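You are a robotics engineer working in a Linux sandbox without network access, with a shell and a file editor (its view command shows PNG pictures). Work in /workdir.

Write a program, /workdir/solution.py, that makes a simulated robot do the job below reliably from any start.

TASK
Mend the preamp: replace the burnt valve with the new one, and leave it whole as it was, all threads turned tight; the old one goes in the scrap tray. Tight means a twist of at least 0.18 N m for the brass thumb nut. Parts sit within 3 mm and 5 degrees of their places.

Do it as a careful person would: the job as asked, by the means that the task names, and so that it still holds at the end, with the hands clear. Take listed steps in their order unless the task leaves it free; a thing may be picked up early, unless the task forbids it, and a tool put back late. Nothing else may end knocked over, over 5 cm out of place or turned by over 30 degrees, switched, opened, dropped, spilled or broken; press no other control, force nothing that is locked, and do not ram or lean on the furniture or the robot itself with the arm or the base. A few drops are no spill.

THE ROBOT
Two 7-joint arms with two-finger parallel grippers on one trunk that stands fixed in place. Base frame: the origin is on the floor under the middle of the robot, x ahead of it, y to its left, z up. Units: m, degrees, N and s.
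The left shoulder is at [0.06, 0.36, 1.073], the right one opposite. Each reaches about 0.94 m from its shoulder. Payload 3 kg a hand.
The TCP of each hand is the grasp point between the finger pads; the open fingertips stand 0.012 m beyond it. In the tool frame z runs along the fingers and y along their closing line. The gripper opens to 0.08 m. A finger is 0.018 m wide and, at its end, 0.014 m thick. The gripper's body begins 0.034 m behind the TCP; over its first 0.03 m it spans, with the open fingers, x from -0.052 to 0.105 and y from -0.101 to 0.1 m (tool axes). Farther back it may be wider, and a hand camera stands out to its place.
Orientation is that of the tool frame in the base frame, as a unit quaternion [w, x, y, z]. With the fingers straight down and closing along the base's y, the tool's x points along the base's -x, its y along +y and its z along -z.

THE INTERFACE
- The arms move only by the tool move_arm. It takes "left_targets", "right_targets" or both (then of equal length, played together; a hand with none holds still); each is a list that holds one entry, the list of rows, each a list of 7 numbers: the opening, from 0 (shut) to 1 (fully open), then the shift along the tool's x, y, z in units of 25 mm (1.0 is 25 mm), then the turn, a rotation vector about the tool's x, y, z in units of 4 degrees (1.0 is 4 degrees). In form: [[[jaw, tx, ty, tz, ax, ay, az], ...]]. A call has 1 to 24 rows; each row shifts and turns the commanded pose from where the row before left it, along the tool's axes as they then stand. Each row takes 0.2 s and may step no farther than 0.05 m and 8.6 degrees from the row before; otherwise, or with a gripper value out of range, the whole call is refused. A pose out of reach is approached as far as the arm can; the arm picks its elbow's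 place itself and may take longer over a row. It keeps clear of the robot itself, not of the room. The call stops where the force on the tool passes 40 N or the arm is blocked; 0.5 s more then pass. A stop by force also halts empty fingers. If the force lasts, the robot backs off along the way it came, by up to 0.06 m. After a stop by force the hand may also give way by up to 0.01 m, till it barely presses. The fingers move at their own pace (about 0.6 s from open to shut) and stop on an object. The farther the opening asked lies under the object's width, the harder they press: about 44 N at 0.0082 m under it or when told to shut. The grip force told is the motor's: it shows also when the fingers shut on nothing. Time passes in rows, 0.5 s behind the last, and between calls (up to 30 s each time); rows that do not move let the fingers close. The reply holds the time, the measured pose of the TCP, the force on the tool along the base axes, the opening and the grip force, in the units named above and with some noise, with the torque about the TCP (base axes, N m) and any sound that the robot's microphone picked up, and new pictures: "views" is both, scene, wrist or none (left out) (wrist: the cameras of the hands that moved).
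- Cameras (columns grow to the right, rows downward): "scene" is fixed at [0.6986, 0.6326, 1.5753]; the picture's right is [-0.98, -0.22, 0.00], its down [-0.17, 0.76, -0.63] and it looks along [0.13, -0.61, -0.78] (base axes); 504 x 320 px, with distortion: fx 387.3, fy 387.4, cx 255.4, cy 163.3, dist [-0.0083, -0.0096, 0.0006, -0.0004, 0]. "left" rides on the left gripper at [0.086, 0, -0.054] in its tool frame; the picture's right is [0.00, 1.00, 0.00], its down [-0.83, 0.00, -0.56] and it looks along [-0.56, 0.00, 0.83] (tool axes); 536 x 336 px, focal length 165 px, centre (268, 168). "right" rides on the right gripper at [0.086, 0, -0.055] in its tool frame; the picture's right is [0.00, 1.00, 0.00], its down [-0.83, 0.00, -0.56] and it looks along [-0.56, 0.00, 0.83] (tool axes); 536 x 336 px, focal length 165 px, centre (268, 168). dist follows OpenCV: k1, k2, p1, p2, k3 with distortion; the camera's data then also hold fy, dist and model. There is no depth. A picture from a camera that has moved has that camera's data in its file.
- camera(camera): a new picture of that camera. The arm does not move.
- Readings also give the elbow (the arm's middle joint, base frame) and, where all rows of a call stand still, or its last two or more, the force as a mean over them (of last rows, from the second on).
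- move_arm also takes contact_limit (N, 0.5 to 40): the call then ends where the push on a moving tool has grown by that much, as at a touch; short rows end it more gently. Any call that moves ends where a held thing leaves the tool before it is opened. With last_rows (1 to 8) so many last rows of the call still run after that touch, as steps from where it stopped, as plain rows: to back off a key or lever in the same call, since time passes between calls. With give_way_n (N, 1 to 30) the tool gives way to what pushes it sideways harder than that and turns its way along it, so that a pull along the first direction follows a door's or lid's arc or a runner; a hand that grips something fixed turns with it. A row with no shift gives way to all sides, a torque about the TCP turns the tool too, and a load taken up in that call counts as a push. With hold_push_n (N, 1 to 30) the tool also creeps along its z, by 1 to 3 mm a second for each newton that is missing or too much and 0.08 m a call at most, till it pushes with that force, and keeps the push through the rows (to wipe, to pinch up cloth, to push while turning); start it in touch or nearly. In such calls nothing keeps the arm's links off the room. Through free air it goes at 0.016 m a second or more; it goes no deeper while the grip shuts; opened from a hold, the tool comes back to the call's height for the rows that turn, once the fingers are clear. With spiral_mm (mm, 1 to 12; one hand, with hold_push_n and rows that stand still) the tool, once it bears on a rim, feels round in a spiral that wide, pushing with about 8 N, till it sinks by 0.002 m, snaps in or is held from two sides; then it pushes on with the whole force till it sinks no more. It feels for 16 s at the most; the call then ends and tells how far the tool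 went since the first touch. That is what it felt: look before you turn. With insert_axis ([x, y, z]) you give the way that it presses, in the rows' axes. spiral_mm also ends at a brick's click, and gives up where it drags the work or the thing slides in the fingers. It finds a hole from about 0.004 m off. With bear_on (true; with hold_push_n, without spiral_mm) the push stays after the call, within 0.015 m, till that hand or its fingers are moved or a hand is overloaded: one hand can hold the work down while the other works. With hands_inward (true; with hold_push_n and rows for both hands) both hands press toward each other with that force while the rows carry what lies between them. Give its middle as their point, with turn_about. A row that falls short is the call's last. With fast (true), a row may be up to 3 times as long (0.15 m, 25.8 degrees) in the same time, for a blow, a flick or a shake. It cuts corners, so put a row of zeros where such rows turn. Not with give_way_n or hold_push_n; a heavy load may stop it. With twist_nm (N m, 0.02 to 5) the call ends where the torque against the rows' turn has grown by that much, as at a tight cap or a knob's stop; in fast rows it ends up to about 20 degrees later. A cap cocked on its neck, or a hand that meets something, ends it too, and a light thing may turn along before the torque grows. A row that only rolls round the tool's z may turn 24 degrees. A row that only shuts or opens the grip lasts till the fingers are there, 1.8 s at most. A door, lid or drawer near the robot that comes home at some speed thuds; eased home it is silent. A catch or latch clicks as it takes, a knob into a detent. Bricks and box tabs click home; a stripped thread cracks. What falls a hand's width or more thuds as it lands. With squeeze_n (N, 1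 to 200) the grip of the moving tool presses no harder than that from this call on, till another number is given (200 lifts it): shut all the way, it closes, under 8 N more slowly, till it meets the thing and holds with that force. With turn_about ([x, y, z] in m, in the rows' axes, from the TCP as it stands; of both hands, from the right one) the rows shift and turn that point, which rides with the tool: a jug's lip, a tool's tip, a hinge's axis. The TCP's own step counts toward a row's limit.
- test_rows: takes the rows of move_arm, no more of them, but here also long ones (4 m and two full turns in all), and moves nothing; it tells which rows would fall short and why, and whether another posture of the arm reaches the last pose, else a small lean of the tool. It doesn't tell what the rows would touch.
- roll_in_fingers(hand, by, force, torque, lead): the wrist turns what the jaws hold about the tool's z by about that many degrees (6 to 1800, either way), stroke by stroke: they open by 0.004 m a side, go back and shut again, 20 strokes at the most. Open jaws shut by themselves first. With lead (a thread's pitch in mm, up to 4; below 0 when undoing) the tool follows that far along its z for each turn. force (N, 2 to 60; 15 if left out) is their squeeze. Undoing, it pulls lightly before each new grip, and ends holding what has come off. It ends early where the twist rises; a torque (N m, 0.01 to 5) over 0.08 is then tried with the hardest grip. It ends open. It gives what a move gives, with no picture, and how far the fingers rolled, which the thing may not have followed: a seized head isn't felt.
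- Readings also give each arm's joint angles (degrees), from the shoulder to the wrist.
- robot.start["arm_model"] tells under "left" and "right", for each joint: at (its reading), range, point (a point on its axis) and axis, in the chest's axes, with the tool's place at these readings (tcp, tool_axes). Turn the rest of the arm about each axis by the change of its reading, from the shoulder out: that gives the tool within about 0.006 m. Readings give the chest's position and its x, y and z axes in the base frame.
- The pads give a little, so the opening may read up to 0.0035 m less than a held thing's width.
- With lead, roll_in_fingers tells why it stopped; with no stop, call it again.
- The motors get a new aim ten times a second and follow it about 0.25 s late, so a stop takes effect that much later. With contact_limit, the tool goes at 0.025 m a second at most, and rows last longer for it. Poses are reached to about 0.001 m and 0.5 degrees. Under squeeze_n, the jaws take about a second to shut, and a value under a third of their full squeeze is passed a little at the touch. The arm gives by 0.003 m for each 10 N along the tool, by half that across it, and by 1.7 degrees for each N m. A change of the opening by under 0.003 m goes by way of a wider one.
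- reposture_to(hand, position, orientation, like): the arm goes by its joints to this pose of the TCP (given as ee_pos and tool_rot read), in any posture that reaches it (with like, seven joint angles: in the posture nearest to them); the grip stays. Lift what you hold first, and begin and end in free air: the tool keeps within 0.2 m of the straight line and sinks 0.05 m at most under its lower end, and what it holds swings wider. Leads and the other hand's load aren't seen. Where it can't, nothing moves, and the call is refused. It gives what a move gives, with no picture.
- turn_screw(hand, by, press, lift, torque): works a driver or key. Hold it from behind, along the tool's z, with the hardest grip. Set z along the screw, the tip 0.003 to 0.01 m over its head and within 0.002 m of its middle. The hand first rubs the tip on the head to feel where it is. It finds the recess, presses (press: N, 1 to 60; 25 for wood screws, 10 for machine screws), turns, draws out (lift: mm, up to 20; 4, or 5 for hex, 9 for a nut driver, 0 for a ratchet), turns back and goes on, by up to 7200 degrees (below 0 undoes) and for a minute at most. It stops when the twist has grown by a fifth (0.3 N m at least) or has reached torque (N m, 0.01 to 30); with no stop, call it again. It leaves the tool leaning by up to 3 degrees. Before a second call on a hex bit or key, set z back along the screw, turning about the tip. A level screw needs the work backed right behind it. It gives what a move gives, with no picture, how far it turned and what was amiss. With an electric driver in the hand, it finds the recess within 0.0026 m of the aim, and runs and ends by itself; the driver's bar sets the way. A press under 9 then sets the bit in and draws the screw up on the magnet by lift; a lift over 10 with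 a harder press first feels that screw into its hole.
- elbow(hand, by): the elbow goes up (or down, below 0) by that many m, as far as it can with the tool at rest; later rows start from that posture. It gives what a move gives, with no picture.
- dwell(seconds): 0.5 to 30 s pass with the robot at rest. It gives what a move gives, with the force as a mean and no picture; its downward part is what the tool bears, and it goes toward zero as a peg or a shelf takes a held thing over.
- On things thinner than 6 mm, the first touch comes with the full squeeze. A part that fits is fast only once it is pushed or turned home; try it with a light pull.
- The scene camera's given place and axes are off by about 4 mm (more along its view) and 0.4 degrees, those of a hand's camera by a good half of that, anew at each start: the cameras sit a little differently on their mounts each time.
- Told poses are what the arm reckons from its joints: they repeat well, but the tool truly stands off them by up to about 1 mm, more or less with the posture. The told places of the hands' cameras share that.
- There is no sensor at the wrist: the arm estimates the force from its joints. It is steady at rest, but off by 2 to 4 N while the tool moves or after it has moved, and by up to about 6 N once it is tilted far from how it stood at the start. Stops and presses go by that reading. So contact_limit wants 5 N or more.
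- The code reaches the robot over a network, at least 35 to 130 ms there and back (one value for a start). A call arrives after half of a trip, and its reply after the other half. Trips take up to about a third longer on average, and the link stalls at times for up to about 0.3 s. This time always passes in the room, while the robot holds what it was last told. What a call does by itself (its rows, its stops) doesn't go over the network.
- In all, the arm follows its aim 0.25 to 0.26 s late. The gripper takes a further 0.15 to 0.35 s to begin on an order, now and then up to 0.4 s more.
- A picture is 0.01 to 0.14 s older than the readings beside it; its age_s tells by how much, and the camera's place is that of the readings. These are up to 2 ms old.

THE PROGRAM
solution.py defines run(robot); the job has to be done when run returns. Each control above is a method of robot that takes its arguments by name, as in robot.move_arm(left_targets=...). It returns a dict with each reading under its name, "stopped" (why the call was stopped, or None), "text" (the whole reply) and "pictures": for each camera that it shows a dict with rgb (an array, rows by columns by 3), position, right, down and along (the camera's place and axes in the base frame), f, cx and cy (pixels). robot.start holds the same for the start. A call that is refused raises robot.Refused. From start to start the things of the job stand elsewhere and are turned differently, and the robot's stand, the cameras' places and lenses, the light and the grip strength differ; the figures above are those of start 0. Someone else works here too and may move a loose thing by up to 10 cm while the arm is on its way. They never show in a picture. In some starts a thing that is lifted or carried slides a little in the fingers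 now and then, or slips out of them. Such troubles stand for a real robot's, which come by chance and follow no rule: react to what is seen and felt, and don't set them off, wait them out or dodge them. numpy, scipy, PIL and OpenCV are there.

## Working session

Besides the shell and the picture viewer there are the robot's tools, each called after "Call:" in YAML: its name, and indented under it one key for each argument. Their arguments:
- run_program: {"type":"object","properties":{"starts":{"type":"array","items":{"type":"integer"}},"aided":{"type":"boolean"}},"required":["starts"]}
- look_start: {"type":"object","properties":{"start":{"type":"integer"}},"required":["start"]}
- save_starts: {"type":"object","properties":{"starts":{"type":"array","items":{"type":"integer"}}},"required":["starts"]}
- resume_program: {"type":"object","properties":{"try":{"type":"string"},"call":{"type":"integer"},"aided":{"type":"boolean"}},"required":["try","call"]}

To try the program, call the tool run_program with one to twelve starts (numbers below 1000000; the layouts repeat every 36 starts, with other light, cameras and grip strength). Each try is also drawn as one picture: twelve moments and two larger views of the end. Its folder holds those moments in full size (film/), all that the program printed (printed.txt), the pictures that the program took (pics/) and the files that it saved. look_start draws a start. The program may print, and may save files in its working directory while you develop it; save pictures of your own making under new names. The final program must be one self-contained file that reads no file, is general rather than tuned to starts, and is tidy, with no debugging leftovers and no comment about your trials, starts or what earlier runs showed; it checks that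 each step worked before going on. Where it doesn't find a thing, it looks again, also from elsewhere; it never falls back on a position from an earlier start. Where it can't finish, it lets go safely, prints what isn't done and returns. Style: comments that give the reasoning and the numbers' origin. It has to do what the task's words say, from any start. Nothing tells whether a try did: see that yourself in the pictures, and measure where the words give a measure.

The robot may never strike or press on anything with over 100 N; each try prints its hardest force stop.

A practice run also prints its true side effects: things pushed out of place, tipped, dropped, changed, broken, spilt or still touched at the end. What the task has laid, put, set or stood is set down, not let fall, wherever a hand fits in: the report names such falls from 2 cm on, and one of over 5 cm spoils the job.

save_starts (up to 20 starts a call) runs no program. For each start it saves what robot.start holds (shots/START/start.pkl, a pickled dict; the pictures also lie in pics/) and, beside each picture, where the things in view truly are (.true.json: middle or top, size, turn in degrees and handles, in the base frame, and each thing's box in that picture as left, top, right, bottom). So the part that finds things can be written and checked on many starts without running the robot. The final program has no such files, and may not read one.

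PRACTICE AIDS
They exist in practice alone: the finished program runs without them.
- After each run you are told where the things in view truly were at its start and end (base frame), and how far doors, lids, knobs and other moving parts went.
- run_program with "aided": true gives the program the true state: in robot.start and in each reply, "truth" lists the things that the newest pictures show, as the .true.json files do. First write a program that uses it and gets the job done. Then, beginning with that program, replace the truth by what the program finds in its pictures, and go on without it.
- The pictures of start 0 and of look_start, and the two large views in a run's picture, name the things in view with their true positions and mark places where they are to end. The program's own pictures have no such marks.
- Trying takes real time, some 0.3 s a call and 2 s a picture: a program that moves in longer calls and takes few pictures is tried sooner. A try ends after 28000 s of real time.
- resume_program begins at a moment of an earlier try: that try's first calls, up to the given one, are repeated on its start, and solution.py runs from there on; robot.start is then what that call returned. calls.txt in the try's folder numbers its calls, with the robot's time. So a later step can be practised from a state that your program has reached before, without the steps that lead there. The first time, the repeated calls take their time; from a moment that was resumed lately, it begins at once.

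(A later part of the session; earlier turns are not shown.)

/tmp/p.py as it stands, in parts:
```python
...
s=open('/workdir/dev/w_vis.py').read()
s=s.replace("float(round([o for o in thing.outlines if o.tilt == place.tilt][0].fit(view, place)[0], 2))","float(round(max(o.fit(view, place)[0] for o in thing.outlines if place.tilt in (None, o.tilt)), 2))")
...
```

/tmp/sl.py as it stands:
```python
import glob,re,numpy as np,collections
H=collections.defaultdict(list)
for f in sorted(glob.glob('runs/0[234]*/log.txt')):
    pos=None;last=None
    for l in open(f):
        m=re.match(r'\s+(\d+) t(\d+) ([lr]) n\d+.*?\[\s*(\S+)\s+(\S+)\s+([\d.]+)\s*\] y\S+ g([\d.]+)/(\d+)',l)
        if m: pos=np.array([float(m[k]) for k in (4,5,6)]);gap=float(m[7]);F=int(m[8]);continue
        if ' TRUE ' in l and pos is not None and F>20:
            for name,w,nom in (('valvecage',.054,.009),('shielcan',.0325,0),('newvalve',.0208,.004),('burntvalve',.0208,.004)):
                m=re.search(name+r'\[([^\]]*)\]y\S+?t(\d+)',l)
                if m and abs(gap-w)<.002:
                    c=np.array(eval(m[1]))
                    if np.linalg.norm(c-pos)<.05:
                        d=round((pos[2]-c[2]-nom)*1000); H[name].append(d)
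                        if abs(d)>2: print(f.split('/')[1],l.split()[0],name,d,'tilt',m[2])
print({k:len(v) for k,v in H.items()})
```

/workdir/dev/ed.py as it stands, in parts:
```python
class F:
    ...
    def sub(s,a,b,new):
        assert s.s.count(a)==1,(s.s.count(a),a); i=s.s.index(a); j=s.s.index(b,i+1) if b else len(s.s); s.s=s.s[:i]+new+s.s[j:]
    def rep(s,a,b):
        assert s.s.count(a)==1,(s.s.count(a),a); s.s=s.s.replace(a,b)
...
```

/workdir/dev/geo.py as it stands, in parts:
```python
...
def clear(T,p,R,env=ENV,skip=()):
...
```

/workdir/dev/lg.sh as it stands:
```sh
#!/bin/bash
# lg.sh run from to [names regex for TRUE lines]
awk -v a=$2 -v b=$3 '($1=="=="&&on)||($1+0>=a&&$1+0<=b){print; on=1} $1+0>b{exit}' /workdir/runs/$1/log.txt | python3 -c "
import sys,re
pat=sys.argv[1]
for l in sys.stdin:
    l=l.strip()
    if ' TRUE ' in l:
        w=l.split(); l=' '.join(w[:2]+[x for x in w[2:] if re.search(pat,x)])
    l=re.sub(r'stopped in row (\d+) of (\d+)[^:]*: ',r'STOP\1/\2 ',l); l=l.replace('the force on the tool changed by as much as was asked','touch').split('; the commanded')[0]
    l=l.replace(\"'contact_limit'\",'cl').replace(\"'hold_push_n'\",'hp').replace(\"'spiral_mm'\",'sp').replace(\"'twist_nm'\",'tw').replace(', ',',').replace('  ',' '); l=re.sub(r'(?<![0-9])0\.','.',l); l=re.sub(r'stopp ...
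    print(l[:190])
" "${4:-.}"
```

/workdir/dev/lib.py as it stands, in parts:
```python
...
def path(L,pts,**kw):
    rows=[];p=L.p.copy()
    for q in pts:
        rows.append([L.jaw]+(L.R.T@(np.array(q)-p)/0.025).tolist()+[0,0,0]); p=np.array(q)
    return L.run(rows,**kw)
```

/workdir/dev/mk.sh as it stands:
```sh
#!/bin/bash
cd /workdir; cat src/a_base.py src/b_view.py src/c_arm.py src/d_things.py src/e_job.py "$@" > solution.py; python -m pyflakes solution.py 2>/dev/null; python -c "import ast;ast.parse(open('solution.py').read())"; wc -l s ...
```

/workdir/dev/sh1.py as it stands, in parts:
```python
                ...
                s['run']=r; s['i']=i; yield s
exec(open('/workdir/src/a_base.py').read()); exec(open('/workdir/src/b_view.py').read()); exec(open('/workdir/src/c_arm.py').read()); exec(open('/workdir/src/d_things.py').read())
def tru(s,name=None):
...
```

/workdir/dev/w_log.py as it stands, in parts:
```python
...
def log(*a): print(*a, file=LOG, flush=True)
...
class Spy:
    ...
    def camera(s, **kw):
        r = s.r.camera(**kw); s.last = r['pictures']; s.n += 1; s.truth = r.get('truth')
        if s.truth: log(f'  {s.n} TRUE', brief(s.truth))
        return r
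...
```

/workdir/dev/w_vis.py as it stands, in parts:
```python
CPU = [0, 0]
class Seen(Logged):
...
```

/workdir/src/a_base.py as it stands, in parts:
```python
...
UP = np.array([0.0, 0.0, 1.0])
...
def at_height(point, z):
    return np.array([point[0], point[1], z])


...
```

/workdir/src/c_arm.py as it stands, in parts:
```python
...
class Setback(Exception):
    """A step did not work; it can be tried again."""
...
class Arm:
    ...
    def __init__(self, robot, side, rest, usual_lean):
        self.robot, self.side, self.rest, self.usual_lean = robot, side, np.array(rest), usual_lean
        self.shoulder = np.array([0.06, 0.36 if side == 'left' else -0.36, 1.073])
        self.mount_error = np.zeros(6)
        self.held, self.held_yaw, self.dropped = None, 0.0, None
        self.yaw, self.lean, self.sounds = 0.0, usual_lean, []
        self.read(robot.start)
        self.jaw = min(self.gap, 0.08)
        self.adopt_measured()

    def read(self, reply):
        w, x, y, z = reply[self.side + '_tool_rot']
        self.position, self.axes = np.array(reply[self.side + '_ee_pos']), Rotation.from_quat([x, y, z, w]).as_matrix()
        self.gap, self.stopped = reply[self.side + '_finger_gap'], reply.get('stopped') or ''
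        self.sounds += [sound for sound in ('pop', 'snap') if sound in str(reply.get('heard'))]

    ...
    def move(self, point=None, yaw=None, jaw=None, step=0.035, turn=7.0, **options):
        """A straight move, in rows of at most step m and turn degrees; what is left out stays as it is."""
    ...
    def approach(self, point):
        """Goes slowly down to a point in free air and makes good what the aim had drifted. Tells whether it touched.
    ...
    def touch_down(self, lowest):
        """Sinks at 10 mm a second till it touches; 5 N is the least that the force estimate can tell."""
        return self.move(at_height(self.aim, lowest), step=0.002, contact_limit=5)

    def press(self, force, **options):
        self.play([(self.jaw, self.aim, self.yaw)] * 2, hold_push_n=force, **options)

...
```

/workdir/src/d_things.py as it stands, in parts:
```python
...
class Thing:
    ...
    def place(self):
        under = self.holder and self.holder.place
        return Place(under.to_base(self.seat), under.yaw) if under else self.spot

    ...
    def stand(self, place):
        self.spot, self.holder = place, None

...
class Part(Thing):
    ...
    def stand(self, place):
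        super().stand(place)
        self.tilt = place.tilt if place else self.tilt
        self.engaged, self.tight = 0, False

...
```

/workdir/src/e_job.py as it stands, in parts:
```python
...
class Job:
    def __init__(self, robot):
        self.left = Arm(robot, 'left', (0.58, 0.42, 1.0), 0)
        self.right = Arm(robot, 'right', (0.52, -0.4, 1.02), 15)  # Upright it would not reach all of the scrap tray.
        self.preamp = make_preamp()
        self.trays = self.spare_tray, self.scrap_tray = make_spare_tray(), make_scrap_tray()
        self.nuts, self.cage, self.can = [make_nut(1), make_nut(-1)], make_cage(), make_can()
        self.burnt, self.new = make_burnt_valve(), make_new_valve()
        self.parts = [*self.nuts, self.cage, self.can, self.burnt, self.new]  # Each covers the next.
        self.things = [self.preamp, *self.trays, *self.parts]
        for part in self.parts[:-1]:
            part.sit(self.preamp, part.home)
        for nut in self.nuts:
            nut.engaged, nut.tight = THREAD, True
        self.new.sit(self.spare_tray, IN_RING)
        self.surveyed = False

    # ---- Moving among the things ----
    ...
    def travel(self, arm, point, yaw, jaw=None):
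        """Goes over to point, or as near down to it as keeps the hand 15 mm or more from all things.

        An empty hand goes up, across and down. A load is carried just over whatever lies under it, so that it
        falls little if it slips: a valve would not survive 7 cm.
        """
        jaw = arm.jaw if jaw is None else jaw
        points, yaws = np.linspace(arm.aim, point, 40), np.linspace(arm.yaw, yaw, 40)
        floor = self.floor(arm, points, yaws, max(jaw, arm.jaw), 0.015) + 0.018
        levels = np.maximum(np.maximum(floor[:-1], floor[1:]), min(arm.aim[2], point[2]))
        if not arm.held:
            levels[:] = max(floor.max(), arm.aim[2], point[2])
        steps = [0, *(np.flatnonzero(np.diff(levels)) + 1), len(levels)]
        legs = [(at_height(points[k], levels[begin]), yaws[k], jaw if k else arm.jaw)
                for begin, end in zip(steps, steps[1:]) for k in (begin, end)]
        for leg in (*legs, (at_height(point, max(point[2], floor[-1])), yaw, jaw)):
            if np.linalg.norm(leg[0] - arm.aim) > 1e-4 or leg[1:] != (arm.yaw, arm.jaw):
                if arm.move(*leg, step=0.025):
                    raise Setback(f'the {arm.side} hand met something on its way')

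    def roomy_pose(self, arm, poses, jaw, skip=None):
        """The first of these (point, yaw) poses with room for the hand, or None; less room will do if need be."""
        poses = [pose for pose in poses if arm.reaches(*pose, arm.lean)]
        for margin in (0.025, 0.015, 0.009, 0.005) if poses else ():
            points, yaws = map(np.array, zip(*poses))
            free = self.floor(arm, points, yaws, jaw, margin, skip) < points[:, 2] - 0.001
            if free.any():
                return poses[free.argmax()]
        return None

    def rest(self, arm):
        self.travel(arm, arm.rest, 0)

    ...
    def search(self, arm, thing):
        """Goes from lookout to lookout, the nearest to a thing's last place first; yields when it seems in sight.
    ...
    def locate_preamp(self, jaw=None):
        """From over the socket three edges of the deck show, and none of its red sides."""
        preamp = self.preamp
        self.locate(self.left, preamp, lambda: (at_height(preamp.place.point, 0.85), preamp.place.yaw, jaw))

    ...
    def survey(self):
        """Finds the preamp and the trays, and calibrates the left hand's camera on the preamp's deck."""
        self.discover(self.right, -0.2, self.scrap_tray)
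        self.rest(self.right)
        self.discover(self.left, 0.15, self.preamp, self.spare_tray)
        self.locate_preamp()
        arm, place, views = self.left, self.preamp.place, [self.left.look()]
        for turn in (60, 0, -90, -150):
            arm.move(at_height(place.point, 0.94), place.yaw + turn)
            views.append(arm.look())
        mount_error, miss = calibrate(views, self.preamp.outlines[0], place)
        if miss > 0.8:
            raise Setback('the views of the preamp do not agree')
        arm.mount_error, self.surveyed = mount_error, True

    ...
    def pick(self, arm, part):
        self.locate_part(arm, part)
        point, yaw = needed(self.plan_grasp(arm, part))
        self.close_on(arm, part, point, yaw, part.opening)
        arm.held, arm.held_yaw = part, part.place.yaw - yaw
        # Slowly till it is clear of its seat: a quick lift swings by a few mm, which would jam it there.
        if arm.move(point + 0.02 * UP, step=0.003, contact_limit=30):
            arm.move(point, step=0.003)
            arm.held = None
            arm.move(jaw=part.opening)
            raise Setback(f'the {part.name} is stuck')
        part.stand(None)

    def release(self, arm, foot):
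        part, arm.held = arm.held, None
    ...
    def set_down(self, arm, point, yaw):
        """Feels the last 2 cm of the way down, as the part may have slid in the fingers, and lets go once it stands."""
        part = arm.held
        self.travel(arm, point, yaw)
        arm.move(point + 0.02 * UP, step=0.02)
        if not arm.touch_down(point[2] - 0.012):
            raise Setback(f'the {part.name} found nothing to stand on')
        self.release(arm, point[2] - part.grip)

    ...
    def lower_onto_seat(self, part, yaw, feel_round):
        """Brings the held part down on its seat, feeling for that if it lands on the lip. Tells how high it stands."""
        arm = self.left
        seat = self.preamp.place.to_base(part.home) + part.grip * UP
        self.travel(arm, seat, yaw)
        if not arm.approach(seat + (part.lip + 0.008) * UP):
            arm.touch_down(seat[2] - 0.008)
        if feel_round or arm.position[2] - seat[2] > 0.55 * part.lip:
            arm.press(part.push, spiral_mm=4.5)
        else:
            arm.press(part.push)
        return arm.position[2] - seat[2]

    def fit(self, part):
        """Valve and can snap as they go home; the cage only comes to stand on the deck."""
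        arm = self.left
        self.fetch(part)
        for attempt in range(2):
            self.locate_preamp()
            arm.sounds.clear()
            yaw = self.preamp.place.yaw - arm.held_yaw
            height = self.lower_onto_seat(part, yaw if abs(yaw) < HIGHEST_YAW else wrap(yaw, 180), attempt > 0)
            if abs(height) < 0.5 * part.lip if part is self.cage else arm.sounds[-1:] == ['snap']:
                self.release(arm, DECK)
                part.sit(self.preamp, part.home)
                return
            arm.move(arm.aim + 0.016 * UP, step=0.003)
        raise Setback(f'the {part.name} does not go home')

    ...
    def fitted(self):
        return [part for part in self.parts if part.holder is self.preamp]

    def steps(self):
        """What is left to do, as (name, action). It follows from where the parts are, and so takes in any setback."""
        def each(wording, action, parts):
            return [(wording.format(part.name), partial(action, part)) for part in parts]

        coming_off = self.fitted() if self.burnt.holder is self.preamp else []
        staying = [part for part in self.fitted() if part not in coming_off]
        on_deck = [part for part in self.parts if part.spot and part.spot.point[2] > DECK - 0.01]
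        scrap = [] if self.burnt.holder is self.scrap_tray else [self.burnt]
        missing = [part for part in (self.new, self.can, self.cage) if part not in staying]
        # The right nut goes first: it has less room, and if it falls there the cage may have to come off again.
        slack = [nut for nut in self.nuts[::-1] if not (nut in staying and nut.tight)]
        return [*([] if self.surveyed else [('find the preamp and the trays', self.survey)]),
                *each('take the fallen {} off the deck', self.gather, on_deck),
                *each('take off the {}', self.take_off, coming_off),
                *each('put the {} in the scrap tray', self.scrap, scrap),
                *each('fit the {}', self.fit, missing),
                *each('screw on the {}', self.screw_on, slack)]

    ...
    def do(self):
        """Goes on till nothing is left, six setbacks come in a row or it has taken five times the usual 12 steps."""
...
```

```bash
cd /workdir && cat > /tmp/nu.py <<'E'
import glob,re,numpy as np,sys
for f in sorted(glob.glob('runs/04[15]*/log.txt')):
    L=open(f).read().split('\n'); out=[]
    P=lambda l:(lambda m:m and np.array([float(m[k]) for k in (1,2,3,4)]))(re.search(r'\[\s*(\S+)\s+(\S+)\s+([\d.]+)\s*\] y(\S+)',l))
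    for i,l in enumerate(L):
        if 'SEE stud' in l and 'err' in l:
            tcp=P(L[i-2]); 
            nuts=[np.array(eval(x)) for x in re.findall(r'thumbnut(\[[^\]]*\])',L[i-1])]
            if tcp is None or not nuts: continue
            n=min(nuts,key=lambda n:np.linalg.norm(n-tcp[:3]))
            err=np.array([float(x) for x in re.search(r'err\[(.*?)\]',l)[1].split()])
            j=next(k for k in range(i,len(L)) if 'hold_push_n' in L[k])
            a,b=P(L[j-1]),P(L[j])
            off=(n-tcp[:3])[:2]*1000; yaw=np.radians(tcp[3]); ax=np.array([[np.cos(yaw),np.sin(yaw)],[-np.sin(yaw),np.cos(yaw)]])
            out.append(f"{'R' if tcp[3]>0 else 'L'} inhand{np.round(ax@off,1)} stud{np.round(ax@err,1)} sum{np.round(ax@(off+err),1)} {'SP' if 'spiral' in L[j] else '  '}{np.round(ax@(b-a)[:2]*1000,1)} z{b[2]:.4f}")
    print(f.split('/')[1][4:],' | '.join(out))
E
python /tmp/nu.py
```

```text
start100 L inhand[-3.3 -0.1] stud[ 1.5 -1. ] sum[-1.8 -1.1]   [0. 0.] z0.8027 | R inhand[-2.  -0.1] stud[-1.1  0.9] sum[-3.1  0.8] SP[3.7 0.4] z0.8034
start101 L inhand[0. 0.] stud[-0.2 -1. ] sum[-0.2 -1. ]   [0. 0.] z0.8030 | R inhand[ 0.4 -0.5] stud[0.7 1.9] sum[1.2 1.5]   [0. 0.] z0.8023
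start102 L inhand[-1.1 -0.2] stud[ 0.1 -1.3] sum[-1.  -1.5]   [0. 0.] z0.8027 | R inhand[-0.5 -0.3] stud[1.6 1.5] sum[1.1 1.2]   [0. 0.] z0.8025
start103 L inhand[-0.7  0. ] stud[-0.  -1.3] sum[-0.8 -1.2] SP[-0.2 -0.2] z0.8037 | R inhand[-1.3  0.3] stud[1.1 1.6] sum[-0.2  2. ]   [0. 0.] z0.8024
start104 L inhand[-3.   0.8] stud[ 0.6 -1.7] sum[-2.3 -0.9]   [0. 0.] z0.8019 | R inhand[-1.3 -0.7] stud[-0.9  1.4] sum[-2.2  0.7] SP[1.8 0.5] z0.8023
start105 L inhand[-1.6  0.4] stud[ 1.8 -1.6] sum[ 0.2 -1.2]   [0. 0.] z0.8025 | R inhand[-1.1 -0.3] stud[-2.3  1.8] sum[-3.4  1.5] SP[ 3.6 -0.1] z0.8032
start106 L inhand[-2.1 -0.8] stud[1.2 0. ] sum[-0.9 -0.8] SP[ 0.3 -0.5] z0.8025 | R inhand[-2.4  0.5] stud[1.  1.1] sum[-1.4  1.6] SP[ 2.8 -1. ] z0.8032
start107 L inhand[-1.6  0. ] stud[ 0.  -1.2] sum[-1.6 -1.2]   [0. 0.] z0.8035 | R inhand[-2.5  0.4] stud[1.1 0.8] sum[-1.4  1.2] SP[ 1.9 -0.4] z0.8030
start108 
start109 
start110 L inhand[-1.8  0.2] stud[ 0.6 -1.7] sum[-1.2 -1.5]   [0. 0.] z0.8027 | R inhand[-2.5  0.4] stud[-1.6  2.5] sum[-4.2  2.9] SP[ 4.2 -1.3] z0.8027
start111 L inhand[-1.   0.2] stud[ 1.7 -1.1] sum[ 0.7 -0.9]   [0. 0.] z0.8022 | R inhand[-0.9 -0.6] stud[-1.2  0.9] sum[-2.1  0.3] SP[ 3.5 -0.8] z0.8026
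start108 R inhand[-2.   0.6] stud[1.2 1.2] sum[-0.8  1.8]   [0.4 0.3] z0.8027 | L inhand[-1.9 -0.1] stud[-0.3 -0.8] sum[-2.2 -1. ]   [0. 0.] z0.8033
start112 R inhand[-0.9 -0.4] stud[0.4 1.4] sum[-0.5  1.1]   [0. 0.] z0.8030 | L inhand[-0.5  0.2] stud[ 0.1 -1.9] sum[-0.4 -1.7]   [0. 0.] z0.8028
start113 R inhand[-1.   0.2] stud[-0.8  1.8] sum[-1.8  2. ] SP[ 2. -1.] z0.8024 | L inhand[-1.5  0.2] stud[ 0.9 -1.1] sum[-0.6 -0.9]   [0. 0.] z0.8031
start114 R inhand[-1.4  0.8] stud[0.9 0.8] sum[-0.5  1.7]   [0. 0.] z0.8033 | L inhand[-0.  -0.4] stud[-1.  -0.4] sum[-1.  -0.7]   [0. 0.] z0.8036
start115 R inhand[-1.9 -0.2] stud[-0.8  1.7] sum[-2.6  1.5] SP[ 3.  -0.7] z0.8027 | L inhand[-2.8 -0.1] stud[0.6 0.4] sum[-2.3  0.3] SP[0. 0.] z0.8064 | L inhand[-2.4 -0.4] stud[0.8 0.6] sum[-1.6  0.2] SP[0. 0.] z0.8089 | L inhand[-2.  -0.3] stud[ 0.6 -1.1] sum[-1.3 -1.4] SP[-0.1 -0.1] z0.8103 | L inhand[-2.1  0. ] stud[0.6 0.1] sum[-1.5  0.1]   [-0.1  0.1] z0.8024
start116 R inhand[-1.8 -0.4] stud[0.7 0.8] sum[-1.1  0.4] SP[0.6 0.3] z0.8022 | L inhand[-1.7 -0.1] stud[ 0.7 -0.8] sum[-1.1 -1. ]   [0. 0.] z0.8023
start117 R inhand[-2.1  0.2] stud[0.9 0.4] sum[-1.2  0.6] SP[0.9 1. ] z0.8029 | L inhand[-1.7  0.2] stud[ 0.8 -0.9] sum[-0.9 -0.7]   [0. 0.] z0.8030
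start118 R inhand[-0.9  0.4] stud[-0.3  2.7] sum[-1.2  3.2] SP[ 2.7 -1. ] z0.8029 | L inhand[-0.7 -0.4] stud[ 1.6 -1.1] sum[ 0.9 -1.4] SP[-0.6  0. ] z0.8033
start119 R inhand[-1.2  0.7] stud[ 0.6 -0. ] sum[-0.6  0.7] SP[1.2 1.4] z0.8026 | L inhand[-0.7  0.2] stud[0.2 0.2] sum[-0.5  0.4] SP[ 0.3 -1. ] z0.8026
start120 R inhand[ 0.6 -0.4] stud[-0.4  2. ] sum[0.2 1.6]   [0. 0.] z0.8028 | L inhand[-0.7 -0.7] stud[ 1.8 -0.2] sum[ 1.1 -0.9]   [0. 0.] z0.8033
start121 R inhand[-2.2 -0.2] stud[-1.2  1.2] sum[-3.4  1. ] SP[4.2 0.3] z0.8024 | L inhand[-2.2  0.4] stud[-0.2 -0.3] sum[-2.4  0. ]   [0. 0.] z0.8021
start122 R inhand[-1.2 -0.3] stud[-0.   1.9] sum[-1.2  1.6] SP[ 0.9 -1.8] z0.8032 | L inhand[-1.3 -0.3] stud[-0.2 -0.9] sum[-1.5 -1.2]   [0. 0.] z0.8020
```

```bash
cd /workdir && cat > /tmp/se.py <<'E'
import glob,re,numpy as np,collections
D=collections.defaultdict(list)
for f in sorted(glob.glob('runs/04[15]*/log.txt')):
    L=open(f).read().split('\n')
    P=lambda l:(lambda m:m and np.array([float(m[k]) for k in (1,2,3,4)]))(re.search(r'\[\s*(\S+)\s+(\S+)\s+([\d.]+)\s*\] y(\S+)',l))
    for i,l in enumerate(L):
        m=re.search(r'SEE (.*?) \(array.*err\[(.*?)\]',l)
        if m:
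            tcp=P(L[i-2])
            if tcp is None: continue
            err=np.array([float(x) for x in m[2].split()]); yaw=np.radians(tcp[3]); ax=np.array([[np.cos(yaw),np.sin(yaw)],[-np.sin(yaw),np.cos(yaw)]])
            if np.abs(err).max()<6: D[m[1]+(' R' if m[1]=='stud' and tcp[3]>0 else '')].append(ax@err)
for k,v in D.items(): print(k,len(v),np.round(np.mean(v,0),2),np.round(np.std(v,0),2))
E
python /tmp/se.py; dev/lg.sh 045_start121 286 320 'nut' | cut -c1-120
```

```text
preamp 330 [ 0.06 -0.35] [0.84 1.02]
burnt valve 31 [-1.91  0.05] [1.95 1.55]
scrap tray 50 [0.04 0.09] [1.99 2.04]
spare valve tray 24 [ 0.41 -0.22] [0.75 0.63]
valve shield can 29 [1.04 0.39] [0.92 0.9 ]
valve cage 24 [0.97 0.17] [0.75 0.6 ]
brass thumb nut 77 [ 0.25 -0.11] [1.95 1.01]
stud 25 [ 0.57 -0.81] [0.72 0.68]
stud R 22 [-0.01  1.39] [1.07 0.64]
286 t634 l n3 [.7643 .1021 .8713] y10.1 g.0757/0 F[1.4,1.5,-2.5] Tz.16  d[-1.2 1.1 -4.7]
287 t635 l n1 [.7642 .1008 .8718] y10.1 g.0757/0 F[2.0,1.2,-1.2] Tz.11  d[-.5 -.1 -4.2]
288 TRUE thumbnut[.618,.299,.728]y23.0t0 thumbnut[.62,-.001,.728]y-68.0t0
288 SEE preamp (array([.7646,.1009,.776 ]),10.5,0,.99) err[ .8 -.4] dy-.5 cpu.0
289 t637 l n8 [.6195 .0002 .8725] y-.0 g.0457/0 F[.9,.7,-.1] Tz.16  d[-.7 1.1 -3.5]
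290 t638 l n3 [ .619 -.0005 .8042] y-.0 g.0457/0 F[.7,1.6,.2] Tz.1  d[-1.2 .4 -3.8]
291 TRUE thumbnut[.618,.299,.728]y23.0t0 thumbnut[.62,-.001,.728]y-68.0t0
291 SEE brass thumb nut (array([ .6219,-.001 , .72 ]),.0,0,.96) err[1.9 . ] dy.0 cpu.0
292 t639 l n1 [ .6211 -.0004 .8043] y-.0 g.0457/0 F[.4,1.5,-.8] Tz.06  d[-.8 .6 -3.7]
293 t640 l n2 [ .6208 -.0009 .7628] y-.0 g.0457/0 F[1.5,.8,.1] Tz.03  d[-1.1 .1 -3.2]
294 t642 l n6 {cl: 8} [ .6205 -.0012 .7342] y-.0 g.0457/0 F[.9,1.8,-.6] Tz.02  d[-1.4 -.2 -3.8]
295 t643 l n1 {cl: 8} [ .6228 -.0007 .7383] y.0 g.0457/0 F[1.2,1.6,-.8] Tz.14  d[.9 .3 .3]
296 t645 l n1 [ .6224 -.0009 .7377] y.0 g.0235/36 F[.8,.7,-1.5] Tz.05  d[ .5 .1 -.3]
297 t647 l n7 {cl: 30} [ .6222 -.0011 .7582] y.0 g.0235/36 F[.5,.7,-2.9] Tz.11  d[ .3 -.1 .2]
298 t648 l n5 [.6661 .0098 .7579] y30.6 g.0235/36 F[.8,.2,-2.5] Tz.15  d[ .6 .3 -.1]
299 t649 l n1 [.6658 .0096 .7601] y30.9 g.0235/36 F[1.0,.5,-2.5] Tz.23  d[.3 .1 .1]
300 t650 l n2 [.6775 .0126 .7606] y39.2 g.0235/36 F[1.9,1.9,-2.1] Tz.19  d[.1 .3 .6]
301 t651 l n1 [.6776 .0125 .7696] y39.2 g.0235/35 F[2.3,2.4,-2.5] Tz.2  d[ .2 .2 -.4]
302 t652 l n1 [.6855 .014 .7697] y45.2 g.0235/36 F[.2,2.2,-.6] Tz.08  d[ .2 -.2 -.3]
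303 t652 l n1 [.6853 .0142 .7898] y45.1 g.0235/36 F[-.9,-.3,-1.3] Tz.12  d[-. -. -.2]
304 t654 l n2 [.6976 .0169 .7899] y53.2 g.0235/36 F[-.1,.8,-1.0] Tz.22  d[ .4 -.2 -.1]
305 t654 l n2 [.6977 .017 .8186] y53.2 g.0235/36 F[.7,.5,-1.1] Tz-.06  d[ .5 -.1 -.4]
306 t657 l n8 [.7691 .0346 .8185] y104.0 g.0235/36 F[2.4,1.5,-.7] Tz.13  d[ .5 .5 -.5]
307 t658 l n1 [.769 .034 .8295] y104.0 g.0235/36 F[2.0,1.5,-.2] Tz.05  d[ .4 -.1 -.5]
308 t658 l n1 [.777 .0359 .8297] y109.7 g.0235/36 F[1.3,.7,-.8] Tz.02  d[ .4 -.1 -.3]
309 t659 l n1 [.7771 .036 .8334] y109.7 g.0235/36 F[1.3,.2,-1.2] Tz.07  d[ .5 -.  .4]
310 TRUE thumbnut[.618,.299,.728]y23.0t0 thumbnut[.778,.034,.824]y42.0t0
310 SEE stud (array([.7757,.0351,.776 ]),.0,0,.88) err[-.7 -1.5] dy.0 cpu.0
311 t660 l n1 [.777 .0361 .8446] y109.7 g.0235/36 F[-.3,.1,-1.5] Tz.09  d[ .4 .1 -.4]
312 t661 l n1 [.7766 .0351 .8446] y109.7 g.0235/36 F[.5,.8,-1.0] Tz.06  d[ .5 -.5 -.4]
313 t662 l n1 [.7772 .036 .8301] y109.7 g.0235/36 F[1.0,1.1,-.2] Tz.0  d[1.1 .4 .1]
314 t662 l n1 [.7764 .0347 .8299] y109.7 g.0235/36 F[1.1,.8,-1.1] Tz.04  d[ .7 -.4 -.1]
315 t664 l n3 {cl: 8} [.7764 .0347 .8154] y109.7 g.0235/36 F[.9,1.1,.5] Tz.15  d[ .7 -.4 .4]
316 t664 l n1 {cl: 8} [.7753 .0351 .8146] y110.2 g.0235/36 F[1.5,.4,.5] Tz.13  d[-.4 . -.4]
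317 t666 l n10 {cl: 5} [.7754 .0352 .8066] y110.2 g.0235/36 F[1.0,.2,.9] Tz.12 STOP7 touch
318 t674 l n2 {hp: 5,sp: 4.5} [.7737 .0391 .8024] y110.1 g.0235/36 F[-.5,-1.1,.1] Tz.04 STOP2 it sank and bears again,or
319 t676 l n8 [.7753 .0389 .8024] y68.8 g.0235/36 F[7.6,-3.2,-1.3] Tz.42  d[ 1.6 -.2 . ]
320 t678 l n10 {cl: 6} [.7754 .0389 .8025] y68.7 g.0235/36 F[5.4,-4.2,-.8] Tz.4 STOP4 touch
```

```bash
cd /workdir && cp -r src src_v5 && cat dev/ed.py && grep -ho "heard[^}]*" runs/045_start122/calls.txt | sort | uniq -c | head; grep -h " pop" runs/04[15]*/log.txt | grep -v "contact_limit': 30" | cut -c1-150; cat dev/x10.py
```

```text
class F:
    def __init__(s,p): s.p='/workdir/src/'+p; s.s=open(s.p).read()
    def sub(s,a,b,new):
        assert s.s.count(a)==1,(s.s.count(a),a); i=s.s.index(a); j=s.s.index(b,i+1) if b else len(s.s); s.s=s.s[:i]+new+s.s[j:]
    def rep(s,a,b):
        assert s.s.count(a)==1,(s.s.count(a),a); s.s=s.s.replace(a,b)
    def __enter__(s): return s
    def __exit__(s,e,*a):
        if not e: open(s.p,'w').write(s.s)
  129 t405 l n1  [0.7648 0.1167 0.8066] y4.2 g0.0324/42 F[1.0, 0.1, -0.2] Tz-0.06  pop d[ 0.3 -0.1 -0.4]
  133 t411 l n1  [0.7533 0.1103 0.8075] y-2.7 g0.0325/43 F[0.1, -1.0, -0.4] Tz0.13  pop d[ 0.1 -1.   0.5]
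  140 t418 l n1  [0.7806 0.1316 0.807 ] y-8.0 g0.0325/40 F[2.1, -0.8, 2.2] Tz0.0  pop d[ 0.  -0.1  0. ]
  144 t416 l n1  [0.7717 0.1162 0.8073] y-6.7 g0.0324/37 F[1.0, 2.2, 0.1] Tz-0.01  pop d[-0.6 -0.3  0.3]
  134 t420 l n1  [0.7613 0.126  0.8065] y-9.6 g0.0324/35 F[0.9, 0.8, -0.8] Tz0.05  pop d[-0.8  0.2 -0.5]
  139 t421 l n1  [0.7765 0.1298 0.8077] y-0.7 g0.0325/39 F[0.4, -0.6, 2.6] Tz-0.1  pop d[ 0.6 -0.5  0.7]
  309 t730 l n3  [0.7701 0.1099 0.8942] y20.0 g0.0539/39 F[-7.7, -0.2, 3.2] Tz-0.06  pop d[-2.1 -0.3  1.2]


def run(robot):
    job = Seen(robot); a = job.left
    a.move(jaw=.05); a.move(jaw=.05); hand = a.position.copy(); a.move(a.aim + .05 * UP)
    job.survey()
    l, r = job.nuts; l.stand(Place((.62, .301, TABLE)))
    r.stand(Place(at_height(hand, DECK), 0, None))
    job.do(); job.spy.camera(camera='scene'); print('t', job.spy.t, 'calls', job.spy.n, 'cpu', np.round(CPU))
```

```bash
cd /workdir && cat > /tmp/e1.py <<'E'
import sys; sys.path.insert(0,'dev')
from ed import F
with F('c_arm.py') as f:
    f.rep("""        self.held, self.held_yaw, self.dropped = None, 0.0, None
""","""        self.held, self.held_yaw, self.dropped = None, 0.0, None
        self.sag = 0.0  # How far the held part may have slid down in the fingers, as far as that has been felt.
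""")
with F('e_job.py') as f:
    f.rep("""        self.surveyed = False
""","""        self.surveyed = self.knocked_loose = False
""")
    f.sub("""        An empty hand goes up, across and down.""","""    def roomy_pose""",'''        An empty hand goes up, across and down. A load is carried just over whatever lies under it, so that it
        falls little if it slips: a valve would not survive 7 cm. A tall part then even stays between the fingers,
        but hangs lower by the clearance that it had. So it gets more at each step up, and feels its way down.
        """
        jaw, tall = arm.jaw if jaw is None else jaw, arm.held not in (None, *self.nuts)
        points, yaws = np.linspace(arm.aim, point, 40), np.linspace(arm.yaw, yaw, 40)
        floor = self.floor(arm, points, yaws, max(jaw, arm.jaw), 0.015) + 0.018
        if tall:
            floor += arm.sag + np.interp(floor - np.minimum.accumulate(floor), (0, 0.012, 0.12), (0, 0.012, 0.024))
        levels = np.maximum(np.maximum(floor[:-1], floor[1:]), min(arm.aim[2], point[2]))
        if not arm.held:
            levels[:] = max(floor.max(), arm.aim[2], point[2])
        steps = [0, *(np.flatnonzero(np.diff(levels)) + 1), len(levels)]
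        legs = [(at_height(points[k], levels[begin]), yaws[k], jaw if k else arm.jaw)
                for begin, end in zip(steps, steps[1:]) for k in (begin, end)]
        for leg in (*legs, (at_height(point, max(point[2], floor[-1])), yaw, jaw)):
            if tall and leg[0][2] < arm.aim[2] - 0.001:
                if arm.move(*leg, step=0.005, contact_limit=8):
                    arm.sag += 0.015
                    return self.travel(arm, point, yaw)
            elif np.linalg.norm(leg[0] - arm.aim) > 1e-4 or leg[1:] != (arm.yaw, arm.jaw):
                if arm.move(*leg, step=0.025):
                    raise Setback(f'the {arm.side} hand met something on its way')

''')
    f.rep("""        arm.held, arm.held_yaw = part, part.place.yaw - yaw
""","""        arm.held, arm.held_yaw, arm.sag = part, part.place.yaw - yaw, 0.0
""")
    f.rep("""            raise Setback(f'the {part.name} is stuck')
        part.stand(None)
""","""            raise Setback(f'the {part.name} is stuck')
        part.stand(None)
        arm.sounds.clear()
""")
    f.rep('''        """Feels the last 2 cm of the way down, as the part may have slid in the fingers, and lets go once it stands."""
        part = arm.held
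        self.travel(arm, point, yaw)
        arm.move(point + 0.02 * UP, step=0.02)
''','''        """Feels the last of the way down, as the part may have slid in the fingers, and lets go once it stands."""
        part = arm.held
        self.travel(arm, point, yaw)
''')
    f.sub("""        if not arm.approach(seat + (part.lip + 0.008) * UP):""","""    def fit(self, part):""",'''        if arm.approach(seat + (part.lip + 0.008) * UP):
            arm.sag = arm.position[2] - seat[2]
            raise Setback(f'the {part.name} hangs too low or askew in the fingers')
        arm.touch_down(seat[2] - 0.008)
        if feel_round or arm.position[2] - seat[2] > 0.55 * part.lip:
            arm.press(part.push, spiral_mm=4.5)
        else:
            arm.press(part.push)
        arm.sag = max(arm.position[2] - seat[2], 0)
        return arm.position[2] - seat[2]

''')
    f.rep("""            self.locate_preamp()
            arm.sounds.clear()
""","""            self.locate_preamp()
""")
    f.rep("""        self.rest(self.right)

    # ---- The whole job""","""        self.rest(self.right)
        # Valve and can pop as they leave their catches. If that was not a pull, both have to be fitted anew.
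        self.knocked_loose = self.new.holder is self.preamp and (self.knocked_loose or 'pop' in self.left.sounds)

    # ---- The whole job""")
    f.rep("""self.fitted() if self.burnt.holder is self.preamp else []""","""self.fitted() if self.burnt.holder is self.preamp or self.knocked_loose else []""")
E
python /tmp/e1.py; awk 'length>120' src/*.py; grep -n "sag" src/*.py
```

```text
src/c_arm.py:34:        self.sag = 0.0  # How far the held part may have slid down in the fingers, as far as that has been felt.
src/e_job.py:52:            floor += arm.sag + np.interp(floor - np.minimum.accumulate(floor), (0, 0.012, 0.12), (0, 0.012, 0.024))
src/e_job.py:62:                    arm.sag += 0.015
src/e_job.py:243:        arm.held, arm.held_yaw, arm.sag = part, part.place.yaw - yaw, 0.0
src/e_job.py:366:            arm.sag = arm.position[2] - seat[2]
src/e_job.py:373:        arm.sag = max(arm.position[2] - seat[2], 0)
```

```bash
cd /workdir && cat > /tmp/e2.py <<'E'
import sys; sys.path.insert(0,'dev')
from ed import F
with F('e_job.py') as f:
    f.rep("""            floor += arm.sag + np.interp(floor - np.minimum.accumulate(floor), (0, 0.012, 0.12), (0, 0.012, 0.024))
""","""            climb = floor - np.minimum.accumulate(np.minimum(floor, arm.aim[2] - 0.01))
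            floor += arm.sag + np.interp(climb, (0, 0.012, 0.12), (0, 0.012, 0.024))
""")
E
python /tmp/e2.py; cat > dev/x11.py <<'E'


class Sliding(Seen):
    """Emulates a slip in the first 20 mm of the lift: the first grip from each place is made 20 mm higher."""
    done = set()
    def close_on(s, arm, part, point, yaw, opening):
        key = (part.name, part.holder is s.preamp, arm.side)
        Seen.close_on(s, arm, part, point, yaw, opening)
        if part not in s.nuts and key not in s.done:
            s.done.add(key); log('== SLIDE', part.name)
            arm.move(point + .02 * UP, step=.003, contact_limit=30)   # out of its catch
            arm.move(point + .003 * UP, step=.003, contact_limit=5)
            arm.move(jaw=arm.gap + .004); arm.move(point + .02 * UP, step=.004); arm.move(jaw=0)
def run(robot):
    job = Sliding(robot)
    try: job.do()
    finally: job.spy.camera(camera='scene'); print('t', job.spy.t, 'calls', job.spy.n, 'cpu', np.round(CPU))
E
dev/mk.sh dev/w_log.py dev/w_vis.py dev/x11.py
```

```text
1303 solution.py
```

Call:
run_program:
  starts: [117,122]
  aided: true

```text
start 117: the program ran to its end; ended at 2154 s after 1059 calls; force stops 0; side effects: none; picture: runs/046_start117/film.png
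truly, at the start (base frame, m): preamp middle [0.805, 0.113, 0.777], turned -91.0 degrees; valve cage middle [0.771, 0.133, 0.811], turned -91.0 degrees; new valve middle [0.807, 0.337, 0.75], turned -94.0 degrees; valve shield can middle [0.771, 0.133, 0.807], turned -91.0 degrees; brass thumb nut middle [0.772, 0.199, 0.787], turned -91.0 degrees; brass thumb nut middle [0.77, 0.067, 0.787], turned -91.0 degrees; scrap tray top [0.801, -0.117, 0.724], turned -68.0 degrees; scrap tray middle [0.801, -0.117, 0.734], turned -68.0 degrees; preamp level knob middle [0.722, 0.031, 0.747], turned to 83.0 degrees (shut 0.0, open 300.0); preamp bass knob middle [0.722, 0.076, 0.747], turned to 65.0 degrees (shut 0.0, open 300.0); preamp gain knob middle [0.723, 0.121, 0.747], turned to 47.0 degrees (shut 0.0, open 300.0)
truly, at the end (base frame, m): preamp middle [0.808, 0.111, 0.777], turned -91.0 degrees; valve cage middle [0.775, 0.131, 0.811], turned -91.0 degrees; valve shield can middle [0.775, 0.131, 0.807], turned -88.0 degrees; brass thumb nut middle [0.775, 0.197, 0.787], turned -6.0 degrees; brass thumb nut middle [0.774, 0.065, 0.787], turned 6.0 degrees; burnt valve middle [0.804, -0.109, 0.735], turned -69.0 degrees; scrap tray top [0.801, -0.116, 0.724], turned -68.0 degrees; spare valve tray middle [0.807, 0.337, 0.729], turned -94.0 degrees; preamp gain knob middle [0.726, 0.119, 0.747], turned to 47.0 degrees (shut 0.0, open 300.0)
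truly, parts that move: preamp level knob turns from 0 (shut) to 300 (open) degrees: 83 at the start, 83 to 83 on the way, 83 at the end; preamp bass knob turns from 0 (shut) to 300 (open) degrees: 65 at the start, 65 to 65 on the way, 65 at the end; preamp gain knob turns from 0 (shut) to 300 (open) degrees: 47 at the start, 47 to 47 on the way, 47 at the end
n 298 Setback: the valve shield can hangs too low or askew in the fingers.
MOVED valve cage [0.62   0.1505 0.72  ] -> [0.6747 0.1031 0.72  ] n399 wanted=True true [0.673 0.104 0.72 ]
n 435 Setback: the valve cage hangs too low or askew in the fingers.
n 678 Setback: the brass thumb nut slipped out of the fingers.
DROP brass thumb nut n 679 hand [0.7765 0.1975 0.82  ] thumbnut[0.782,0.198,0.792]y-59.0t59
MOVED brass thumb nut [0.775  0.1969 0.785 ] -> [0.8126 0.1901 0.776 ] n683 wanted=True true [0.811 0.192 0.72 ]
The preamp is mended.
t 2153.4 calls 1059 cpu [10. 71.]

start 122: the program ran to its end; ended at 1694 s after 812 calls; force stops 0; side effects: none; picture: runs/046_start122/film.png
truly, at the start (base frame, m): preamp middle [0.81, 0.103, 0.777], turned -70.0 degrees; valve cage middle [0.771, 0.11, 0.811], turned -70.0 degrees; new valve middle [0.799, 0.343, 0.75], turned -73.0 degrees; valve shield can middle [0.771, 0.11, 0.807], turned -70.0 degrees; brass thumb nut middle [0.749, 0.172, 0.787], turned -70.0 degrees; brass thumb nut middle [0.794, 0.048, 0.787], turned -70.0 degrees; scrap tray top [0.8, -0.132, 0.724], turned -82.0 degrees; preamp gain knob middle [0.73, 0.082, 0.747], turned to 47.0 degrees (shut 0.0, open 300.0); scrap tray middle [0.8, -0.132, 0.734], turned -82.0 degrees; preamp bass knob middle [0.746, 0.04, 0.747], turned to 65.0 degrees (shut 0.0, open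 300.0); preamp level knob middle [0.761, -0.003, 0.747], turned to 83.0 degrees (shut 0.0, open 300.0)
truly, at the end (base frame, m): preamp middle [0.811, 0.102, 0.777], turned -70.0 degrees; valve cage middle [0.772, 0.111, 0.811], turned -70.0 degrees; valve shield can middle [0.772, 0.109, 0.807], turned -80.0 degrees; brass thumb nut middle [0.749, 0.171, 0.787], turned -64.0 degrees; brass thumb nut middle [0.795, 0.048, 0.787], turned -20.0 degrees; burnt valve middle [0.805, -0.132, 0.735], turned -91.0 degrees; scrap tray top [0.801, -0.132, 0.724], turned -82.0 degrees; spare valve tray middle [0.799, 0.343, 0.729], turned -73.0 degrees; preamp gain knob middle [0.731, 0.081, 0.747], turned to 47.0 degrees (shut 0.0, open 300.0)
truly, parts that move: preamp gain knob turns from 0 (shut) to 300 (open) degrees: 47 at the start, 47 to 47 on the way, 47 at the end; preamp bass knob turns from 0 (shut) to 300 (open) degrees: 65 at the start, 65 to 65 on the way, 65 at the end; preamp level knob turns from 0 (shut) to 300 (open) degrees: 83 at the start, 83 to 83 on the way, 83 at the end
n 287 Setback: the new valve hangs too low or askew in the fingers.
n 372 Setback: the valve shield can hangs too low or askew in the fingers.
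MOVED valve shield can [0.6697 0.3996 0.72  ] -> [0.6846 0.1657 0.72  ] n460 wanted=True true [0.733 0.45  0.72 ]
MOVED valve shield can [0.6697 0.3996 0.72  ] -> [0.7326 0.451  0.72  ] n466 wanted=True true [0.733 0.45  0.72 ]
n 534 Setback: the valve cage hangs too low or askew in the fingers.
The preamp is mended.
t 1693.9 calls 812 cpu [11. 17.]
```

```bash
cd /workdir && for r in 046_start117 046_start122; do grep -E "^==" runs/$r/log.txt | cut -c1-70 | tr '\n' ';'; echo; done; python /tmp/sl.py | grep ^046 | awk '{k=$1" "$3; if(k!=p) printf "\n%s:",k; p=k; printf " n%s %s/t%s",$2,$4,$6}'; echo; dev/lg.sh 046_start122 222 258 'burnt' | cut -c1-130
```

```text
== ['find the preamp and the trays'] 0 0;== ['take off the brass thumb nut'] 23 37.6;== ['take off the brass thumb nut'] 61 204.2;== ['take off the valve cage'] 107 379.1;== SLIDE valve cage;== ['take off the valve shield can'] 135 419.0;== SLIDE valve shield can;== ['take off the burnt valve'] 168 461.7;== SLIDE burnt valve;== ['put the burnt valve in the scrap tray'] 195 495.4;== SLIDE burnt valve;== ['fit the new valve'] 235 549.6;== SLIDE new valve;== ['fit the valve shield can'] 268 609.2;== SLIDE valve shield can;== SETBACK 298 the valve shield can hangs too low or askew in the fing;== ['fit the valve shield can'] 298 645.3;== SLIDE new valve;== ['fit the new valve'] 340 699.3;== ['fit the valve shield can'] 364 728.7;== ['fit the valve cage'] 393 767.8;== SLIDE valve cage;== SETBACK 435 the valve cage hangs too low or askew in the fingers;== ['fit the valve cage'] 435 838.9;== ['take off the new valve'] 473 888.1;== ['fit the new valve'] 495 917.9;== ['fit the valve shield can'] 520 948.1;== ['fit the valve cage'] 549 984.1;== ['screw on the brass thumb nut'] 573 1017.8;== ['screw on the brass thumb nut']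 651 1237.9;== SETBACK 678 the brass thumb nut slipped out of the fingers;== ['screw on the brass thumb nut'] 678 1266.7;== ['take the fallen brass thumb nut off the deck'] 736 1472.8;== ['take the fallen brass thumb nut off the deck'] 760 1512.8;== ['take the fallen brass thumb nut off the deck'] 789 1556.1;== ['fit the valve shield can'] 822 1604.2;== ['fit the valve cage'] 850 1639.6;== ['screw on the brass thumb nut'] 876 1672.0;== ['screw on the brass thumb nut'] 954 1885.7;== [] 1056 2147.3;
== ['find the preamp and the trays'] 0 0;== ['take off the brass thumb nut'] 23 37.5;== ['take off the brass thumb nut'] 65 211.2;== ['take off the valve cage'] 134 485.6;== SLIDE valve cage;== ['take off the valve shield can'] 157 519.9;== SLIDE valve shield can;== ['take off the burnt valve'] 191 564.5;== SLIDE burnt valve;== ['put the burnt valve in the scrap tray'] 219 604.2;== SLIDE burnt valve;== ['fit the new valve'] 253 655.1;== SLIDE new valve;== SETBACK 287 the new valve hangs too low or askew in the fingers;== ['fit the new valve'] 287 704.0;== ['fit the valve shield can'] 340 776.0;== SLIDE valve shield can;== SETBACK 372 the valve shield can hangs too low or askew in the fing;== ['fit the valve shield can'] 372 817.2;== SLIDE new valve;== ['fit the new valve'] 416 877.2;== ['fit the valve shield can'] 453 922.0;== ['fit the valve cage'] 500 988.9;== SLIDE valve cage;== SETBACK 534 the valve cage hangs too low or askew in the fingers;== ['fit the valve cage'] 534 1051.3;== ['screw on the brass thumb nut'] 564 1099.3;== ['screw on the brass thumb nut'] 733 1469.4;== [] 809 1688.2;

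046_start117 valvecage: n132 20/t0
046_start117 shielcan: n165 19/t0
046_start117 burntvalve: n192 10/t1 n223 19/t25
046_start117 newvalve: n261 20/t1
046_start117 shielcan: n295 20/t0 n311 21/t0
046_start117 newvalve: n337 11/t5
046_start117 valvecage: n422 21/t0 n432 24/t0 n446 25/t0
046_start122 valvecage: n154 19/t0
046_start122 shielcan: n188 19/t0
046_start122 burntvalve: n215 15/t1 n247 18/t33
046_start122 newvalve: n283 20/t1 n300 21/t1
046_start122 shielcan: n369 20/t0 n387 21/t0
046_start122 newvalve: n413 14/t0
046_start122 valvecage: n521 21/t0 n531 24/t0 n541 24/t0
222 t616 r n16 [ .797 -.1303 1.021 ] y.1 g.08/0 F[1.2,-.2,2.7] Tz-.11  d[-1.1 1.7 1. ]
223 t617 r n6 [ .7983 -.1296 .8814] y.1 g.08/0 F[-1.1,2.4,1.8] Tz-.12  d[.2 2.4 1.4]
224 TRUE burntvalve[.62,-.101,.745]y-90.0t0
224 SEE scrap tray (array([ .7985,-.1311, .72 ]),8.2,0,1.0) err[-1.5 .9] dy.2 cpu.0
225 t620 r n8 [ .6214 -.0995 .8802] y.1 g.043/0 F[-.2,.3,2.2] Tz-.16  d[-.3 .9 .2]
226 t621 r n3 [ .6218 -.0993 .8196] y.1 g.043/0 F[.2,-1.4,3.0] Tz-.06  d[.1 1.1 .6]
227 TRUE burntvalve[.62,-.101,.745]y-90.0t0
227 SEE burnt valve (array([ .6185,-.1007, .72 ]),.0,0,1.0) err[-1.5 .3] dy.0 cpu.0
228 t622 r n1 [ .6183 -.0998 .8194] y.1 g.043/0 F[1.0,-1.3,2.2] Tz-.1  d[-.2 .9 .4]
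229 t623 r n1 [ .6181 -.0988 .8023] y.1 g.043/0 F[1.2,-.9,.5] Tz-.07  d[-.4 1.9 .4]
230 t626 r n11 {cl: 8} [ .6186 -.0998 .75 ] y.1 g.043/0 F[1.4,-1.7,.9] Tz.08  d[.1 .9 1. ]
231 t627 r n1 {cl: 8} [ .6186 -.0994 .7492] y.1 g.043/0 F[1.1,-1.5,1.2] Tz.05  d[.1 1.3 .2]
232 t628 r n1 [ .6192 -.1006 .7491] y.1 g.0208/39 F[.5,-1.0,.9] Tz-.16  d[.7 .1 .1]
== SLIDE burnt valve
233 t630 r n7 {cl: 30} [ .6185 -.1004 .7693] y.1 g.0208/39 F[1.3,-1.5,-.1] Tz-.15  d[. .3 .3]
234 t632 r n6 {cl: 5} [ .6187 -.1005 .753 ] y.1 g.0208/39 F[.9,-.1,1.1] Tz.04  d[.2 .2 1. ]
235 t633 r n1 [ .6186 -.1005 .753 ] y.2 g.0248/0 F[.8,-.2,1.3] Tz.0  d[.1 .2 1. ]
236 t635 r n5 [ .6184 -.1002 .7699] y.1 g.0248/0 F[-.3,-1.0,-.3] Tz-.13  d[-.1 .5 .9]
237 t636 r n1 [ .6184 -.1002 .7699] y.1 g.0199/39 F[-.5,-1.0,-.2] Tz-.13  d[-.1 .5 .9]
238 t637 r n1 {cl: 30} [ .6184 -.1002 .7699] y.1 g.0199/39 F[-.5,-1.1,-.3] Tz-.12  d[-.1 .5 .9]
239 t638 r n4 [ .7152 -.1165 .7698] y.1 g.0198/39 F[1.1,-.9,2.3] Tz-.1  d[-.2 .6 .8]
240 t639 r n2 [ .7148 -.1168 .8051] y.1 g.0198/39 F[1.0,-1.2,-1.0] Tz-.09  d[-.6 .3 1. ]
241 t640 r n3 [ .7842 -.1276 .8052] y.1 g.0198/39 F[-.9,-.9,1.7] Tz-.03  d[-.5 1.2 1.1]
242 t643 r n8 {cl: 8} [ .7854 -.1282 .7732] y.1 g.0198/39 F[.8,-.9,6.2] Tz.04  d[.7 .6 4.2]
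243 t644 r n1 [ .7893 -.1279 .7721] y.1 g.0198/39 F[-.6,.4,5.0] Tz-.13  d[. 1.7 3.1]
244 t644 r n1 [ .7892 -.1287 .7741] y.1 g.0198/39 F[1.2,-.4,1.6] Tz-.04  d[-.1 .9 .4]
245 t645 r n1 [ .7977 -.1307 .7746] y.1 g.0198/39 F[-.4,-1.6,2.2] Tz.02  d[-.8 .4 .9]
246 t646 r n2 [ .7983 -.1308 .8052] y.1 g.0198/39 F[.5,-1.5,.1] Tz-.17  d[-.2 .3 .2]
247 TRUE burntvalve[.792,-.132,.783]y-89.0t33
248 t649 r n8 {cl: 8} [ .7985 -.1302 .772 ] y.1 g.0198/39 F[-1.0,-.4,1.4] Tz-.02 STOP8 touch
249 t650 r n1 [ .7977 -.1305 .7847] y.1 g.0198/39 F[.7,-1.2,1.2] Tz-.01  d[-.8 .6 -1. ]
250 t652 r n23 {cl: 5} [ .7987 -.13  .7715] y.1 g.0198/39 F[-.6,-.8,.7] Tz.05 STOP10 touch
251 t654 r n1 [ .7987 -.13  .7715] y.1 g.0428/0 F[-.5,-1.0,.7] Tz.05  d[ .2 1.1 -. ]
252 t655 r n5 [ .7981 -.1311 .8791] y.1 g.0428/0 F[1.5,.3,3.0] Tz-.25  d[-.4 . -.9]
253 TRUE burntvalve[.805,-.132,.735]y-91.0t90
253 SEE scrap tray (array([ .7994,-.131 , .72 ]),8.2,0,1.0) err[-1.6 1. ] dy.2 cpu.0
== ['fit the new valve'] 253 655.1
254 t657 r n6 [ .7978 -.1309 1.02 ] y.1 g.0428/0 F[-.8,-.6,1.7] Tz-.03  d[-.7 .2 . ]
255 t661 r n16 [ .5194 -.3999 1.0187] y.2 g.0428/0 F[1.3,-1.4,1.8] Tz.02  d[-.6 .1 -1.3]
256 t664 l n10 [.796 .3448 1.0024] y-18.8 g.0433/0 F[.1,.4,.8] Tz-.09  d[-1.9 .8 2.4]
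257 t666 l n8 [.7978 .3456 .8264] y-18.8 g.0433/0 F[.4,1.3,1.5] Tz-.04  d[-.1 1.6 2.4]
258 TRUE burntvalve[.805,-.132,.735]y-91.0t90
258 SEE spare valve tray (array([.7993,.343 ,.72 ]),17.2,0,.85) err[ .3 -. ] dy.2 cpu.0
```

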